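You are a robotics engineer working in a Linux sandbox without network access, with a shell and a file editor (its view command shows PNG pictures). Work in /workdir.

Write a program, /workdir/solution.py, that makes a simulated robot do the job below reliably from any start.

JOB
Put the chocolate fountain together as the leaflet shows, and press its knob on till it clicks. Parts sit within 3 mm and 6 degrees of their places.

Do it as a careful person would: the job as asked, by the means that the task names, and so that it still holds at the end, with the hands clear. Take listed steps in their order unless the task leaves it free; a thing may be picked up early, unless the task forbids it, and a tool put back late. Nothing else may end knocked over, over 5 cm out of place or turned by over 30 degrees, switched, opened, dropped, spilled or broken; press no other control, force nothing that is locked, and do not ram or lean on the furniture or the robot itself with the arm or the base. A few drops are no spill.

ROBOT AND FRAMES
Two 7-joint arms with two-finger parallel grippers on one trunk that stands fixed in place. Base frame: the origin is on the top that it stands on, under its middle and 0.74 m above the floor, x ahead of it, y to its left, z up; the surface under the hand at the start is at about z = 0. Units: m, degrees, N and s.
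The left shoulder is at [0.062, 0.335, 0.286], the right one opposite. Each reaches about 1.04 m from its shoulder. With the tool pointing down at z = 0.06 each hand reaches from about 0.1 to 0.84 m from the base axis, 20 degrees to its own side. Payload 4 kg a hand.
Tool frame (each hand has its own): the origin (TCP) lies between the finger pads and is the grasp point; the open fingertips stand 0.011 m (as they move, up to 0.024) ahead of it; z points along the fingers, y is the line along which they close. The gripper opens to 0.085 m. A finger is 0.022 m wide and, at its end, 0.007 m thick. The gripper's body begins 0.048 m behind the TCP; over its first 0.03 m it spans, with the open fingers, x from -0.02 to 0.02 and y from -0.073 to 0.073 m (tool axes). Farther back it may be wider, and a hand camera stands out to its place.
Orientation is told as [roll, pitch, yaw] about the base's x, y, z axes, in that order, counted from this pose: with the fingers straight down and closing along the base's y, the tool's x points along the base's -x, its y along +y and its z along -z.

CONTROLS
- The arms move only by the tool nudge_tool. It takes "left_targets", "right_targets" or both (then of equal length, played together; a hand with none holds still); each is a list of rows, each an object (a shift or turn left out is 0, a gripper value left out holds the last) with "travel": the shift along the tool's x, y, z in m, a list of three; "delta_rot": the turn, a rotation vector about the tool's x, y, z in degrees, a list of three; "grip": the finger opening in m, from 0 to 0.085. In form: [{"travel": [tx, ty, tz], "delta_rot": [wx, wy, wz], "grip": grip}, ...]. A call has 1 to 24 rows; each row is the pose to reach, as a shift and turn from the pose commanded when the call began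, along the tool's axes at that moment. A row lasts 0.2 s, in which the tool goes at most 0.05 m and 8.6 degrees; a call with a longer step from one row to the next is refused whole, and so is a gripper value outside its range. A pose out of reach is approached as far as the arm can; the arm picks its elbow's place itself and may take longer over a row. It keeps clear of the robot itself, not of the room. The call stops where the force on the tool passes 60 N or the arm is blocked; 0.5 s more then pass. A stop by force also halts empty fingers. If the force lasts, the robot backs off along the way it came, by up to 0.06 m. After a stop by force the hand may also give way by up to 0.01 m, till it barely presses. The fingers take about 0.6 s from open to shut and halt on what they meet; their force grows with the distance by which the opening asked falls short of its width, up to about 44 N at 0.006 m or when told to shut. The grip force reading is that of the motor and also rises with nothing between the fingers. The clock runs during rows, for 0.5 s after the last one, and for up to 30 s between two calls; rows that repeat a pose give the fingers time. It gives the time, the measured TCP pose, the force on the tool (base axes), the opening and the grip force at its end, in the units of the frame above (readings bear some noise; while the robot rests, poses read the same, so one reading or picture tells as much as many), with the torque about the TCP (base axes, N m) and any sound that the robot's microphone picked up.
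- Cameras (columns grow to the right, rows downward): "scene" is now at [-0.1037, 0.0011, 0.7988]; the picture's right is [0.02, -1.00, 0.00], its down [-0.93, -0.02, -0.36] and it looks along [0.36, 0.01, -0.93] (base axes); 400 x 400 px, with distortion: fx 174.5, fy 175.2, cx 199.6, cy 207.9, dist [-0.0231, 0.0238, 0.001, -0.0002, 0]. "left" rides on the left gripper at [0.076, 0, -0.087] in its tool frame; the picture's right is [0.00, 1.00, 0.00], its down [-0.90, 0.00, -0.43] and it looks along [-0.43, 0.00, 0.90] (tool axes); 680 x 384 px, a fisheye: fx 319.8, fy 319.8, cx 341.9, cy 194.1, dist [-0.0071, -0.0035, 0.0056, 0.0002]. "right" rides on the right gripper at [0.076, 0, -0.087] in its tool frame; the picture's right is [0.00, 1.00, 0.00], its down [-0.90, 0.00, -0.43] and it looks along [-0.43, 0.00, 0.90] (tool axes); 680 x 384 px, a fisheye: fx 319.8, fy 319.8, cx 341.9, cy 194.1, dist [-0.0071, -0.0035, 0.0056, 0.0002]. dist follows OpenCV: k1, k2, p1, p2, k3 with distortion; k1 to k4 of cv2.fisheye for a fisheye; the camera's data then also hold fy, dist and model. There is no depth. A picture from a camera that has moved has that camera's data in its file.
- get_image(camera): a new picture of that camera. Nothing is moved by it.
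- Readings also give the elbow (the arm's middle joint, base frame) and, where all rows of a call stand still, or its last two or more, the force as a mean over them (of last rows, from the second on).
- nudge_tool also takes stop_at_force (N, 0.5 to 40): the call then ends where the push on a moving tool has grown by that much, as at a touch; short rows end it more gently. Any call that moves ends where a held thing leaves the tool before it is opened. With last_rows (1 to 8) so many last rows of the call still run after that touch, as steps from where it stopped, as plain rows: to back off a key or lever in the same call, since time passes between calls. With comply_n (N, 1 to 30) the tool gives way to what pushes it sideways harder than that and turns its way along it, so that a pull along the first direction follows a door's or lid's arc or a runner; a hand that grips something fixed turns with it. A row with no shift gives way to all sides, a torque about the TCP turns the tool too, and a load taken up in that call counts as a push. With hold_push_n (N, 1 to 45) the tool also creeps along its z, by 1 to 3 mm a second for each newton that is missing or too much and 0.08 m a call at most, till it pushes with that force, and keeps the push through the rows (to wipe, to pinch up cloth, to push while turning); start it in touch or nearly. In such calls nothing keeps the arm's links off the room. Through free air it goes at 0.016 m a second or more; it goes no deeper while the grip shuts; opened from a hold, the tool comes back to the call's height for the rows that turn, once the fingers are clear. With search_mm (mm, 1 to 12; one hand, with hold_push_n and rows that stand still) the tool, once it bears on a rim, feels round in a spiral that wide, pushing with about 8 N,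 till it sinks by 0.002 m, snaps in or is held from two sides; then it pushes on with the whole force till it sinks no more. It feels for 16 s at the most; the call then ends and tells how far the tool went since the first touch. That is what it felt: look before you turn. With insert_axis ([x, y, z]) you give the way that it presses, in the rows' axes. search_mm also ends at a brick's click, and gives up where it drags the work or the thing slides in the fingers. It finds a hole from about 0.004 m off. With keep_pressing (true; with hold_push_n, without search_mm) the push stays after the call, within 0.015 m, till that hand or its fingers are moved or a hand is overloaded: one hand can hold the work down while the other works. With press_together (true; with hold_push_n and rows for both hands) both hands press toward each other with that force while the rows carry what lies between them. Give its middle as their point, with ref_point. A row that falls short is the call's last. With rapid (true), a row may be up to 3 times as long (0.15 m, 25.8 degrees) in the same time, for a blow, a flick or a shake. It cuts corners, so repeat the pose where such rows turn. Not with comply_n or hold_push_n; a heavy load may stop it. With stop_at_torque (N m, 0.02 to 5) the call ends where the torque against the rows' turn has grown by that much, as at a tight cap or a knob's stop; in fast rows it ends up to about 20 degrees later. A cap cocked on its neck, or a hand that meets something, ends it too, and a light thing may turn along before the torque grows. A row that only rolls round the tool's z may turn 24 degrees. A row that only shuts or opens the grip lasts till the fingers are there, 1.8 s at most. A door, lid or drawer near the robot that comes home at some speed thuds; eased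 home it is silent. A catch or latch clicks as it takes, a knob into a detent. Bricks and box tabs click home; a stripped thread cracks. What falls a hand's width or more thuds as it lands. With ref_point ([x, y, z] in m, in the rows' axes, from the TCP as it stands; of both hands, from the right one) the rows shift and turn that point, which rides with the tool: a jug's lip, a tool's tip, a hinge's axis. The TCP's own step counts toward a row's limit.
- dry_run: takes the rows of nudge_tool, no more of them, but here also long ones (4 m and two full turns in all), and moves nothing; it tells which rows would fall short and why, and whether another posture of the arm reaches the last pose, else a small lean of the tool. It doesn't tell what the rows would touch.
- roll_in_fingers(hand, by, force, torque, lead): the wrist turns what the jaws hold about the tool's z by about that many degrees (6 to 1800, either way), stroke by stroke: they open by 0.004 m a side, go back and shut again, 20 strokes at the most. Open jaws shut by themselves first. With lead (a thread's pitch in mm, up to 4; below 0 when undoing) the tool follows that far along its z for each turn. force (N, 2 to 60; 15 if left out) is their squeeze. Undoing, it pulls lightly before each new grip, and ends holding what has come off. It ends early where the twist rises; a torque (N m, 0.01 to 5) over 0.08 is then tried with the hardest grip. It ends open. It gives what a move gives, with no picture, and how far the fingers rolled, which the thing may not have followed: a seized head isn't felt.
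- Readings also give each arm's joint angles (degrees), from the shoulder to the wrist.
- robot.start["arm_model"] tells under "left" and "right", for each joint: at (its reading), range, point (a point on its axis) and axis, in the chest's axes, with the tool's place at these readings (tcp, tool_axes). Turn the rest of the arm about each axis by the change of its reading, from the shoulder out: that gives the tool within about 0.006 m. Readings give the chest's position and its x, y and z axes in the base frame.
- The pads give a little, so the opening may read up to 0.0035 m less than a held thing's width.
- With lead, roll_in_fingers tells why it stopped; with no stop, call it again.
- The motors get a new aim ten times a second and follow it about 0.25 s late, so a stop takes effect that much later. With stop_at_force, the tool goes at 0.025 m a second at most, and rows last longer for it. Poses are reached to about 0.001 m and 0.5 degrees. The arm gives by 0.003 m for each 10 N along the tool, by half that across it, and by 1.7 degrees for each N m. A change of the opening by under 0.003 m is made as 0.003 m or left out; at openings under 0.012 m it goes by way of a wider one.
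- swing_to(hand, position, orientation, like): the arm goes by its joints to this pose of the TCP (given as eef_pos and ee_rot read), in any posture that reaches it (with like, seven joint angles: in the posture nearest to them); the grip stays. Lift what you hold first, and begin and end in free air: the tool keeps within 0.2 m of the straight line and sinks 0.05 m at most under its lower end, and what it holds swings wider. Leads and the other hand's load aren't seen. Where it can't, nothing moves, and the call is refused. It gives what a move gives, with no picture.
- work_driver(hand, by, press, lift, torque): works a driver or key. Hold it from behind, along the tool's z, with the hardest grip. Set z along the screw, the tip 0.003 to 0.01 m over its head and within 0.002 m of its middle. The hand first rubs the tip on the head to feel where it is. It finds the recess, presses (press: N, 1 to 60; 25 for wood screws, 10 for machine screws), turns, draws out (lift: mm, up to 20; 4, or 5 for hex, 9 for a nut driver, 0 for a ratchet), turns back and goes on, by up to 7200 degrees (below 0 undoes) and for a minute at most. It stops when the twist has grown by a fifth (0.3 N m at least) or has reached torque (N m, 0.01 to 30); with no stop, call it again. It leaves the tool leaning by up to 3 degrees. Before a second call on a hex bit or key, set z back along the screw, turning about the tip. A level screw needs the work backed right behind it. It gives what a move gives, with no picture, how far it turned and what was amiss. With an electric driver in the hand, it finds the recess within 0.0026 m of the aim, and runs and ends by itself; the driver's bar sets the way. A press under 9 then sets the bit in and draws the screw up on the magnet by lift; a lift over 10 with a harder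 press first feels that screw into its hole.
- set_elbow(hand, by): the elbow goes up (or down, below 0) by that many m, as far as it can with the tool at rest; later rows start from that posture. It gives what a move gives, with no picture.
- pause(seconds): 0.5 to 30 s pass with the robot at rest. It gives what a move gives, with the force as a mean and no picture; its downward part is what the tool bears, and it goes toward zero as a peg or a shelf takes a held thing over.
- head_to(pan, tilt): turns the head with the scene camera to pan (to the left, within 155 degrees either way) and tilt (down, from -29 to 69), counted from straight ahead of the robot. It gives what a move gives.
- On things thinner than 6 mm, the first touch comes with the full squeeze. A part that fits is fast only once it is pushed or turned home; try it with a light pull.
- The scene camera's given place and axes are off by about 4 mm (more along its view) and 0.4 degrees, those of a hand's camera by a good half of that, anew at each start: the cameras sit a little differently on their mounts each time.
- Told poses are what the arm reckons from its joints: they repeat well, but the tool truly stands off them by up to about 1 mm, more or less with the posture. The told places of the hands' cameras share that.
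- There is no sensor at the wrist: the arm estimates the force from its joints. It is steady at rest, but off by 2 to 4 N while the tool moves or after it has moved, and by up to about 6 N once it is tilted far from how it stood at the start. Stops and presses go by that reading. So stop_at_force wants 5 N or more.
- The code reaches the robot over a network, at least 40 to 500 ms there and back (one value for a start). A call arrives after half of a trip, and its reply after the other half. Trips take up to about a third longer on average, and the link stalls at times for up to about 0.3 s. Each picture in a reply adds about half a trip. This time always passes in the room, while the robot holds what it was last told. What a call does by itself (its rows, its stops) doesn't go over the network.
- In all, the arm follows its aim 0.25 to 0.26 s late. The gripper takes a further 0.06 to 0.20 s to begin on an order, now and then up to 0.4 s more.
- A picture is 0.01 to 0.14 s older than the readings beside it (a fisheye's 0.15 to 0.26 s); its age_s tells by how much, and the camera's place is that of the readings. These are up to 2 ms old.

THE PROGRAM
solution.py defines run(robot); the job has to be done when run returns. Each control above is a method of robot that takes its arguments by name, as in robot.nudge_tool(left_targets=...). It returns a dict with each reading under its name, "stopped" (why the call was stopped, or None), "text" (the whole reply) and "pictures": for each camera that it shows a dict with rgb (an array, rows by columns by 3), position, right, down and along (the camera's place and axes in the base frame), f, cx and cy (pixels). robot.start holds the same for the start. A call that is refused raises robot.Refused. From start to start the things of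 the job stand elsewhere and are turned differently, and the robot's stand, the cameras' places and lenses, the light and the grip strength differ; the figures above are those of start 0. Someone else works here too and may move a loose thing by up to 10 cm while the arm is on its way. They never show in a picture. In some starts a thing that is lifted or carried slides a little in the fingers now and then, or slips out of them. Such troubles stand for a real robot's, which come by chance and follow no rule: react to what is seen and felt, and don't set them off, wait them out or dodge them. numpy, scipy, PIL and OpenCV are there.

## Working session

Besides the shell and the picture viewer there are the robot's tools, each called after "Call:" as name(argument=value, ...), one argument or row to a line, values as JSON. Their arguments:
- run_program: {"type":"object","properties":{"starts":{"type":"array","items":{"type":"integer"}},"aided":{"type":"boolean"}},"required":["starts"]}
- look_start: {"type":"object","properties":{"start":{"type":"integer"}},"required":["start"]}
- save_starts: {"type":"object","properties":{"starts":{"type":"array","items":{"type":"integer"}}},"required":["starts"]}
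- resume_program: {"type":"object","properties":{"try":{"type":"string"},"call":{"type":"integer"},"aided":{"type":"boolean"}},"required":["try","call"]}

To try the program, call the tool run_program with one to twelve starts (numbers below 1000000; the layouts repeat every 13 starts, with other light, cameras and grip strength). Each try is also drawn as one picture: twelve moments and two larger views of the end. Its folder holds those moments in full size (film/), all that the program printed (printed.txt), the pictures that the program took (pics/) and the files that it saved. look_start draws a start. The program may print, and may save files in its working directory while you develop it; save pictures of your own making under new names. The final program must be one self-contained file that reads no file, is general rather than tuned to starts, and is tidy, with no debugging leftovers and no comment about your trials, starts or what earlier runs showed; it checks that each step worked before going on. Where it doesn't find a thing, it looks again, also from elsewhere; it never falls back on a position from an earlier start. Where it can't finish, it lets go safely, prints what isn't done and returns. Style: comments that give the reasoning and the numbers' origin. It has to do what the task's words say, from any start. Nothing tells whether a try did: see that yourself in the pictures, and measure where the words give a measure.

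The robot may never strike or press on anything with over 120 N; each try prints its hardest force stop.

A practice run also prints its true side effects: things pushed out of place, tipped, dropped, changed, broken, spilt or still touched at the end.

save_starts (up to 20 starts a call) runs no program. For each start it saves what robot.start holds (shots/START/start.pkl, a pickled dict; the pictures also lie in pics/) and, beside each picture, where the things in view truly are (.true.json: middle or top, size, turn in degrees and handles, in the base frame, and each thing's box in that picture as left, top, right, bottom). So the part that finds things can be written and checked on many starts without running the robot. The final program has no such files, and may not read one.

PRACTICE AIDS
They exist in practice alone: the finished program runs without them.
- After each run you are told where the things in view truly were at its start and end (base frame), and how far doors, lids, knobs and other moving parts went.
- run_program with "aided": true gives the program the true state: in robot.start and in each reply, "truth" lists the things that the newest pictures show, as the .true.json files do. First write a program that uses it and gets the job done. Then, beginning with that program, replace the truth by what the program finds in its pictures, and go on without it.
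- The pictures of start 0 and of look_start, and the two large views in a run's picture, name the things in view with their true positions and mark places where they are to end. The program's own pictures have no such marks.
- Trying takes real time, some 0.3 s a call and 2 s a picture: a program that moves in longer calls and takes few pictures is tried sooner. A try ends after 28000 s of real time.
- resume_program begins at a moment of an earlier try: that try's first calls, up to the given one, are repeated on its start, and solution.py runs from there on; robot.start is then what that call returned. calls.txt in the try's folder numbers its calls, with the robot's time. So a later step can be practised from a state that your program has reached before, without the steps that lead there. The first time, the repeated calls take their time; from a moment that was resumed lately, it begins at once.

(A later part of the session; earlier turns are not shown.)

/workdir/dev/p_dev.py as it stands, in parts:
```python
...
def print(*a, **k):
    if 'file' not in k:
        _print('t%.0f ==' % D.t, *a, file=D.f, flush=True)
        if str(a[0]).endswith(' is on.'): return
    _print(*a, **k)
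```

```bash
cd /workdir; sed -n 830,1246p solution.py
```

```text
    to_camera = view.told_position - [xs.mean(), ys.mean(), height]
    # A pixel's width at that distance decides how fine a detail is worth taking.
    blur = max(0.7 * np.linalg.norm(to_camera) / view.picture['f'] / pitch, 0.6)
    pad = int(radii.max() + 3 + 4 * blur)
    image, free = view.flat(*(ticks[0] + pitch * np.arange(-pad, len(ticks) + pad) for ticks in (xs, ys)), height)
    offsets = np.arange(-pad, pad + 1) + 1j * np.arange(-pad, pad + 1)[:, None]
    if mark.tone:
        tone = mark.tone(cv2.GaussianBlur(image, (0, 0), 1.5 * blur))
        return spot_evidence(tone, free, ring_weights(offsets, -1, radii[0]), ring_weights(offsets, *radii[1:]))
    line = np.mean([ring_weights(offsets, radius - 0.5, radius + 0.5) for radius in radii], 0)
    if mark.near_half:
        line *= 2 * (offsets.real * to_camera[0] + offsets.imag * to_camera[1] > 0)
    return edge_evidence(image, free, blur, line, np.angle(offsets))


def ticks_round(centre, reach, pitch):
    steps = np.arange(-np.ceil(reach / pitch), np.ceil(reach / pitch) + 1)
    return centre[0] + pitch * steps, centre[1] + pitch * steps


def peak(score, xs, ys):
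    """The best place, to a fraction of a cell, and its score."""
    row, column = np.unravel_index(np.argmax(score), score.shape)
    place = []
    for line, k, ticks in ((score[row], column, xs), (score[:, column], row, ys)):
        a, b, c = line[k - 1:k + 2] if 0 < k < len(line) - 1 else (0, 1, 0)
        place.append(ticks[k] + (ticks[1] - ticks[0]) * 0.5 * (a - c) / min(a - 2 * b + c, -1e-9))
    return np.array(place), score[row, column]


def match(views, marks, xs, ys, z, slack=0.0):
    """The share of a part's marks that the views bear out, for each place of a
    grid. Each view may be off by the slack. What is hardly in sight counts little."""
    cells = 1 + 2 * int(round(slack / (xs[1] - xs[0])))
    found = np.zeros((len(marks), len(ys), len(xs)))
    seen = found + 0.25 * np.sqrt(len(views))
    for view in views:
        # Farther than 0.25 m to its side, a camera sees things too slantwise.
        rows = np.abs(ys - view.told_position[1]) < 0.25
        for k, mark in enumerate(marks if rows.any() else []):
            more, in_sight = evidence(view, mark, xs, ys[rows], z)
            found[k, rows] += cv2.dilate(more, np.ones((cells, cells)))
            seen[k, rows] += in_sight
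    # By the roots, a part with all its marks beats one that shares a few clear ones with it.
    return np.sqrt((found / seen).clip(0)).mean(0) ** 2


def settle(views, marks, near, reach=0.007, slack=0.0):
    """Where a part's foot fits best round a guess, and how well."""
    xs, ys = ticks_round(near, reach, 0.0007)
    place, score = peak(match(views, marks, xs, ys, near[2], slack), xs, ys)
    return np.r_[place, near[2]], score


def offset(views, marks, expected, reach=0.007, least=SEEN):
    """How far a part stands from where it is expected, or None if it isn't there.
    A camera tells only the line that it lies on; the nearest point of that is taken."""
    place, score = settle(views, marks, expected, reach)
    sight = place + marks[0].height / 1000 * UP - views[-1].told_position
    off = place - expected
    off -= sight * (off @ sight) / (sight @ sight)
    return off * [1, 1, 0] if score > least else None


def map_ground(views):
    """The height of the ground at each place of the table: the wood, or one of the
    two slate boards (0.23 x 0.31 m), which are a third as bright in red."""
    def inside(x, y, angle):
        turned = (x + 1j * y[:, None]) * np.exp(-1j * angle)
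        return np.minimum(0.115 - np.abs(turned.real), 0.155 - np.abs(turned.imag))

    # What stands up falls elsewhere in each view, so the views' median shows the ground.
    images, free = map(np.array, zip(*(view.flat(TABLE_X, TABLE_Y, BOARD) for view in views)))
    red = np.ma.median(np.ma.masked_where(free < 0.9, images[..., 0]), 0).filled(0)
    angles, steps = np.radians(np.arange(-90, 90, 2)), CELL * np.arange(-85, 86)
    # A board's outline has a dark strip along its inside and a bright one along its outside.
    strips = [-np.sign(depth) * (np.abs(depth) < 0.01) for depth in (inside(steps, steps, a) for a in angles)]
    fits = np.array([cv2.filter2D(red, -1, np.float32(weights)) for weights in strips])
    ground = np.zeros(red.shape)
    for side in (TABLE_Y < 0, TABLE_Y > 0):
        k, row, column = np.unravel_index(np.argmax(fits * side[:, None]), fits.shape)
        ground[inside(TABLE_X - TABLE_X[column], TABLE_Y - TABLE_Y[row], angles[k]) > 0] = BOARD
    return ground


def search(views, part, ground, others, slack):
    """Where on the table a part fits best, clear of the others, and how well."""
    def room(x, y):
        """A tier's skirt can reach 8 mm over a lower part."""
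        return np.all([np.hypot(x - other.at[0], y - other.at[1]) > other.radius + part.radius - 0.008
                       for other in others], 0)

    finds, views = [], [view.without([other.at + other.hull for other in others]) for view in views]
    score = sum(match(views, part.marks, TABLE_X, TABLE_Y, z, 0.002) * (ground == z) for z in np.unique(ground))
    score *= room(TABLE_X, TABLE_Y[:, None])
    for _ in range(4):
        place, _ = peak(score, TABLE_X, TABLE_Y)
        place, fit = settle(views, part.marks, np.r_[place, ground.flat[np.argmax(score)]], slack=slack)
        score[np.hypot(TABLE_X - place[0], TABLE_Y[:, None] - place[1]) < 0.014] = 0
        finds.append((place, fit * room(*place[:2])))
    return max(finds, key=lambda find: find[1])


def calibrate(arms, views, parts):
    """Finds how the cameras sit on their mounts: so that all views agree on
    where the parts stand. Left alone, they differ by up to 5 mm."""
    parts = [part for part in parts if part.radius > 0.012]
    middles = np.array([np.mean([mark.height for mark in part.marks]) / 1000 * UP for part in parts])
    likely = np.tile([0.002, 0.002, 0.004, *np.radians([0.22] * 3)], len(arms))

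    def unpack(values):
        places = np.array([part.at for part in parts])
        places[:, :2] += 0.001 * values[len(likely):].reshape(-1, 2)
        return dict(zip(arms, (values[:len(likely)] * likely).reshape(-1, 6))), places

    def misses(values):
        mounts, places = unpack(values)
        pixels = [view.project((places + middles)[seen], mounts[view.arm]) - where for view, seen, where in sightings]
        return np.concatenate([np.concatenate(pixels).ravel() / 0.4, values[:len(likely)], values[len(likely):] / 10])

    for reach in (0.007, 0.004, 0.003):
        sightings = []
        for view in views:
            places, scores = map(np.array, zip(*(settle([view], part.marks, part.at, reach) for part in parts)))
            sightings.append((view, scores > 0.25, view.project(places + middles)[scores > 0.25]))
        guess = np.r_[np.concatenate([arm.mount for arm in arms]) / likely, np.zeros(2 * len(parts))]
        fit = least_squares(misses, guess, loss='soft_l1')
        mounts, places = unpack(fit.x)
        for arm in arms:
            arm.mount = mounts[arm]
        for part, place in zip(parts, places):
            part.at = place


# ---------------------------------------------------------------------------
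# The job
# ---------------------------------------------------------------------------

# Where the left hand looks from (the right one likewise on its side). Together
# the two see every place on the table's front from two sides or more.
VIEWPOINTS = np.array([[0.25, 0.43, 0.25, 270, -20], [0.26, 0.36, 0.25, 220, -20], [0.26, 0.27, 0.25, 250, -20],
                       [0.28, 0.21, 0.25, 320, -20], [0.23, 0.08, 0.25, 270, -20]])
# How an empty hand gets back to free air from each stage of a route.
WAY_OUT = {ENTRY: [], LOOK: [ENTRY], PICK: [LOOK, ENTRY], LIFT: [LIFT, ENTRY], ACROSS: [ACROSS],
           GATE: [ACROSS], HOVER: [GATE, ACROSS], SEAT: [HOVER, GATE, ACROSS]}
# A part that has caught on a rim stands 10 mm or more over its seat; one that
# is home stops within 4 mm of it, even if it has slid in the fingers.
SEATED = 0.007
TRIES = 6


class Job:
    def __init__(self, robot):
        self.arms = [Arm(robot, 'left'), Arm(robot, 'right')]
        self.parts = fountain_parts()
        self.plan = Planner(self.arms, self.parts)

    def do(self):
        # A swing from the start pose could bring the forearm against the shelf.
        for arm in self.arms:
            arm.move(np.r_[0.27, arm.sign * max(arm.sign * arm.pose[1], 0.15), 0.30, arm.pose[3:]])
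        for step in STEPS:
            for attempt in range(TRIES):
                try:
                    if attempt or step is STEPS[0]:
                        self.survey(attempt)
                    self.install(step)
                    break
                except Surprise as what:
                    print(f'The {step.part} {what}.')
            else:
                raise Stuck(f'the {step.part} would not go on')
        print('The fountain is together, and its knob has clicked.')

    def park(self, only=None):
        for arm in [only] if only else self.arms:
            away = np.linalg.norm(arm.position - arm.park[:3]) > 0.01
            if away and not arm.travel(self.plan.way(arm, arm.park, arm.parked)):
                raise Stuck(f'the {arm.side} arm has no clear way back')

    # -- finding everything

    def survey(self, attempt):
        """Looks the table over with both hands; on each new attempt from other places."""
        stack = self.plan.stack
        loose = [part for part in self.parts if part not in stack]
        self.park()
        for part in loose:
            part.at = None
        views = []
        for arm in self.arms:
            for pose in VIEWPOINTS + (0, 1, -1)[attempt % 3] * np.array([0.02, 0.02, 0, 15, 0]):
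                if arm.travel(self.plan.way_near(arm, pose * [1, arm.sign, 1, arm.sign, 1])):
                    views.append(View(arm, arm.look()))
            self.park(arm)
        if stack[0].at is None:
            self.plan.ground = map_ground(views)
            calibrate(self.arms, views, self.find(views, loose, 0.002))
        for part in self.find(views, loose, 0.0007):
            # The long parts wait on pegs, 26 mm high, which stay in the way once they are bare.
            if part.foot and part in loose:
                self.plan.pegs.setdefault(part, [[*part.at[:2], 0.013, BOARD + 0.026, 0]])

    def find(self, views, loose, slack):
        """Finds the fountain by its widest part, then the loose parts; returns all that were found."""
        stack, ground = self.plan.stack, self.plan.ground
        widest = max(stack, key=lambda part: part.radius)
        level = np.full(ground.shape, 0.0 if widest.at is None else widest.at[2])
        place, score = search(views, widest, level, [], slack)
        if len(stack) == 1 and score < SEEN:
            raise Surprise('has no base in sight to go on')
        # The more is built on it, the less of it shows, so a known place is given up only for a far better one.
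        if len(stack) == 1 or score > 1.5 * settle(views, widest.marks, widest.at, 0.002, slack)[1]:
            for part in stack:
                part.at = np.r_[place[:2], (place if part.at is None else part.at)[2]]
        found = list(stack)
        for part in loose:
            place, score = search(views, part, ground, found, slack)
            part.at = place if score > SEEN else None
            if score > SEEN:
                found.append(part)
        return found

    # -- one step of the leaflet

    def install(self, step):
        route = self.plan.choose(step)
        for _ in range(4):
            if not route:
                self.bring(self.plan.detour(step), self.put_down)
                route = self.plan.choose(step)
        self.bring(route, lambda route: self.put_on(route, step))
        self.plan.stack.append(route.part)

    def bring(self, route, put):
        if not route:
            raise Surprise('is out of sight or of reach')
        try:
            self.take(route)
            self.carry(route, LIFT, ACROSS, GATE)
            put(route)
            route.arm.grip(route.part.opening)
            route.part.at = route.goal
        except Surprise:
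            self.plan.failed.append(route)
            raise
        finally:
            self.withdraw(route)

    def take(self, route):
        """Brings the fingers round the part and shuts them. It may be moved at
        any time, so it is looked at on the way in, and the last stretch stops at a touch."""
        arm, part, poses = route.arm, route.part, route.poses

        def seen_off():
            off = offset([View(arm, arm.look())], part.marks, part.at)
            if off is None or np.linalg.norm(off) > 0.004:
                raise Surprise('is no longer where it was')
            return off

        self.park(self.plan.other(arm))
        if not arm.travel(self.plan.way(arm, poses[ENTRY], route.joints)):
            raise Surprise('could not be reached')
        route.stage = LOOK
        arm.move(poses[LOOK], grip=part.opening)
        off = seen_off()
        poses[PICK:ACROSS, :3] += off
        part.at = part.at + off
        route.stage = PICK
        for back, options in ((0.035, {}), (0.0, {'step': 0.005, 'stop_at_force': 10})):
            if not arm.move(shifted(poses[PICK], -back * axes_of(poses[PICK])[:, 2]), **options):
                raise Surprise('was in the way of the fingers')
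            # The auger's thin tip can't be made out close to the pads.
            if part.width > 0.01:
                seen_off()
        arm.grip(part.grip)
        if not part.fills(arm.width):
            raise Surprise('was not between the fingers')

    def carry(self, route, *stages):
        arm = route.arm
        for stage in stages:
            route.stage, pose = stage, route.poses[stage]
            # The first 3 cm go slowly, to draw the part off its board or peg.
            legs = [(at_height(pose, arm.pose[2] + 0.03), 0.02), (pose, 0.04)] if stage == LIFT else [(pose, 0.04)]
            arrived = all(arm.move(goal, step) for goal, step in legs)
            if not route.part.fills(arm.width):
                raise Surprise('slipped out of the fingers')
            if not arrived:
                raise Surprise('was held up on its way')

    def aim(self, route, step):
        """Brings the part over the fountain. One camera sees both, so its own error drops out."""
        arm, poses = route.arm, route.poses
        hang = route.goal - poses[SEAT, :3]
        gate = View(arm, arm.look())
        past_part = gate.without([arm.position + hang + route.part.hull])
        off = self.sight(past_part, step) if step.sight else 0.0
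        poses[HOVER:, :3] += off
        self.hover(route, gate, hang)
        if step.sight == 'column':
            # The column has 3 mm of play, so a ring enters over it but is steered to the axis on its way down.
            poses[SEAT, :3] += self.sight_axis(route, past_part) - off

    def sight(self, view, step):
        """How far the part to aim by stands from where it is expected. Its lower marks are hidden by now."""
        target = self.plan.placed(step.sight)
        marks = [mark for mark in target.marks if target.at[2] + mark.height / 1000 > step.seat - 0.02]
        off = offset([view], marks, target.at)
        if off is None:
            raise Surprise(f'found the {target.name} gone from its place')
        return off

    def hover(self, route, gate, hang):
        """Goes on from the gate, and makes up for how the part has come to hang in the fingers."""
        arm, part, poses = route.arm, route.part, route.poses
        before = arm.position
        self.carry(route, HOVER)
        # The part rides with the camera, so the two pictures show it against two backgrounds.
        views = [gate.moved(arm.position - before), View(arm, arm.look())]
        if part.foot:
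            # The auger's flights look much like its foot and score up to 0.35.
            off = offset(views, [Mark(0, (part.foot,), near_half=True)], arm.position + hang, 0.015, least=0.35)
        else:
            off = offset(views, part.marks, arm.position + hang)
        if off is None:
            return
        if part.foot:
            # A long part whose foot is off along the pads hangs askew: the hand leans to set it upright.
            askew = off @ heading(arm.pose[3])
            poses[HOVER:, 4] += np.degrees(askew / -hang[2])
            off = off - askew * heading(arm.pose[3])
        poses[HOVER:, :3] -= off
        self.carry(route, HOVER)

    def sight_axis(self, route, gate):
        """How far the auger's tip stands from where it is expected, with the held ring lowered
        round it. The ring's own edges, 5 mm and more from the tip, are kept out of the search."""
        arm, auger, column = route.arm, self.plan.placed('auger'), self.plan.placed('column')
        over_seat = column.at[2] + column.height + 0.007 - route.goal[2]
        arm.move(at_height(arm.pose, route.poses[SEAT, 2] + over_seat), step=0.004, stop_at_force=8)
        off = offset([gate, View(arm, arm.look())], auger.marks[:2], auger.at, 0.002)
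        return 0.0 if off is None else off

    @staticmethod
    def lower(arm, pose, beyond=0.015):
        """Lowers the hand to a pose and beyond, till it rests; tells how far it stays over the pose."""
        arm.move(shifted(pose, -beyond * UP), step=0.004, stop_at_force=8)
        return arm.position[2] - pose[2]

    def set_down(self, route, stage):
        """Lowers the part, feeling for the hole if it catches; tells whether it came to rest at the right height."""
        arm, part, pose = route.arm, route.part, route.poses[stage]
        route.stage = stage
        short = self.lower(arm, pose)
        if not part.fills(arm.width):
            # It has slipped out, maybe into its place: the fingers go there and feel for it.
            arm.grip(part.opening)
            short = self.lower(arm, pose, beyond=0.0)
            arm.grip(part.grip)
        elif short > SEATED:
            arm.feel_for_hole()
            short = self.lower(arm, at_height(arm.pose, pose[2]))
        return abs(short) < SEATED and part.fills(arm.width)

    @staticmethod
    def press(arm):
        """Presses the knob on, no harder than it takes; tells whether it has clicked."""
        for force in (16, 24, 32):
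            if not arm.clicked:
                arm.move(shifted(arm.pose, -0.016 * UP), step=0.001, stop_at_force=force)
        return arm.clicked

    def put_on(self, route, step):
        arm, poses = route.arm, route.poses
        planned = poses.copy()
        for _ in range(3):
            poses[:], arm.clicked = planned, False
            self.aim(route, step)
            home = self.set_down(route, SEAT)
            if step.part == 'knob':
                home = arm.clicked or (home and self.press(arm))
            poses[HOVER] = at_height(arm.pose, poses[HOVER, 2])
            if home:
                return
            self.carry(route, HOVER, GATE)
        raise Surprise('would not go home')

    def put_down(self, route):
        route.stage = SEAT
        self.lower(route.arm, route.poses[SEAT])

    def withdraw(self, route):
        """Takes the hand back to free air. A part that it still holds goes back to where it stood."""
        arm, part, poses = route.arm, route.part, route.poses
        if route.stage > PICK and part.fills(arm.width):
            for stage in range(max(route.stage - 1, LIFT), PICK, -1):
                arm.move(poses[stage])
            self.set_down(route, PICK)
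        if route.stage >= PICK and arm.width < part.opening - 0.003:
            arm.grip(part.opening)
        for stage in WAY_OUT[route.stage]:
            arm.move(poses[stage])
        # A hand that has reached far across may have no way home but the one it came by.
        if route.stage >= ACROSS and not self.plan.way(arm, arm.park, arm.parked):
            arm.move(poses[LIFT])
            arm.move(poses[ENTRY])


def run(robot):
    job = Job(robot)
    for task in (job.do, job.park):
        try:
            task()
        except (Stuck, robot.Refused) as why:
            left = [step.part for step in STEPS[len(job.plan.stack) - 1:]]
            print(f'Stopped, since {why}. Still to be put on: {", ".join(left) or "nothing"}.')
```

```bash
cd /workdir; python3 - <<'E'
import glob, cv2, numpy as np
fs=sorted(glob.glob('runs/020_start*/film/11_*.png'))
ims=[]
for f in fs:
    im=cv2.imread(f); 
    print(f, im.shape)
    h,w=im.shape[:2]
    im=cv2.resize(im,(480,int(480*h/w)),interpolation=cv2.INTER_AREA)
    cv2.putText(im,f.split('/')[1],(5,18),cv2.FONT_HERSHEY_SIMPLEX,0.55,(0,0,255),2)
    ims.append(im)
rows=[np.hstack(ims[i:i+4]) for i in range(0,12,4)]
cv2.imwrite('dev/ends020.png',np.vstack(rows))
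E
```

```text
runs/020_start1002/film/11_582s.png (400, 640, 3)
runs/020_start1003/film/11_755s.png (400, 640, 3)
runs/020_start1007/film/11_592s.png (400, 640, 3)
runs/020_start1039/film/11_739s.png (400, 640, 3)
runs/020_start1082/film/11_544s.png (400, 640, 3)
runs/020_start53/film/11_590s.png (400, 640, 3)
runs/020_start54/film/11_572s.png (400, 640, 3)
runs/020_start55/film/11_589s.png (400, 640, 3)
runs/020_start56/film/11_529s.png (400, 640, 3)
runs/020_start57/film/11_622s.png (400, 640, 3)
runs/020_start58/film/11_543s.png (400, 640, 3)
runs/020_start59/film/11_562s.png (400, 640, 3)
```

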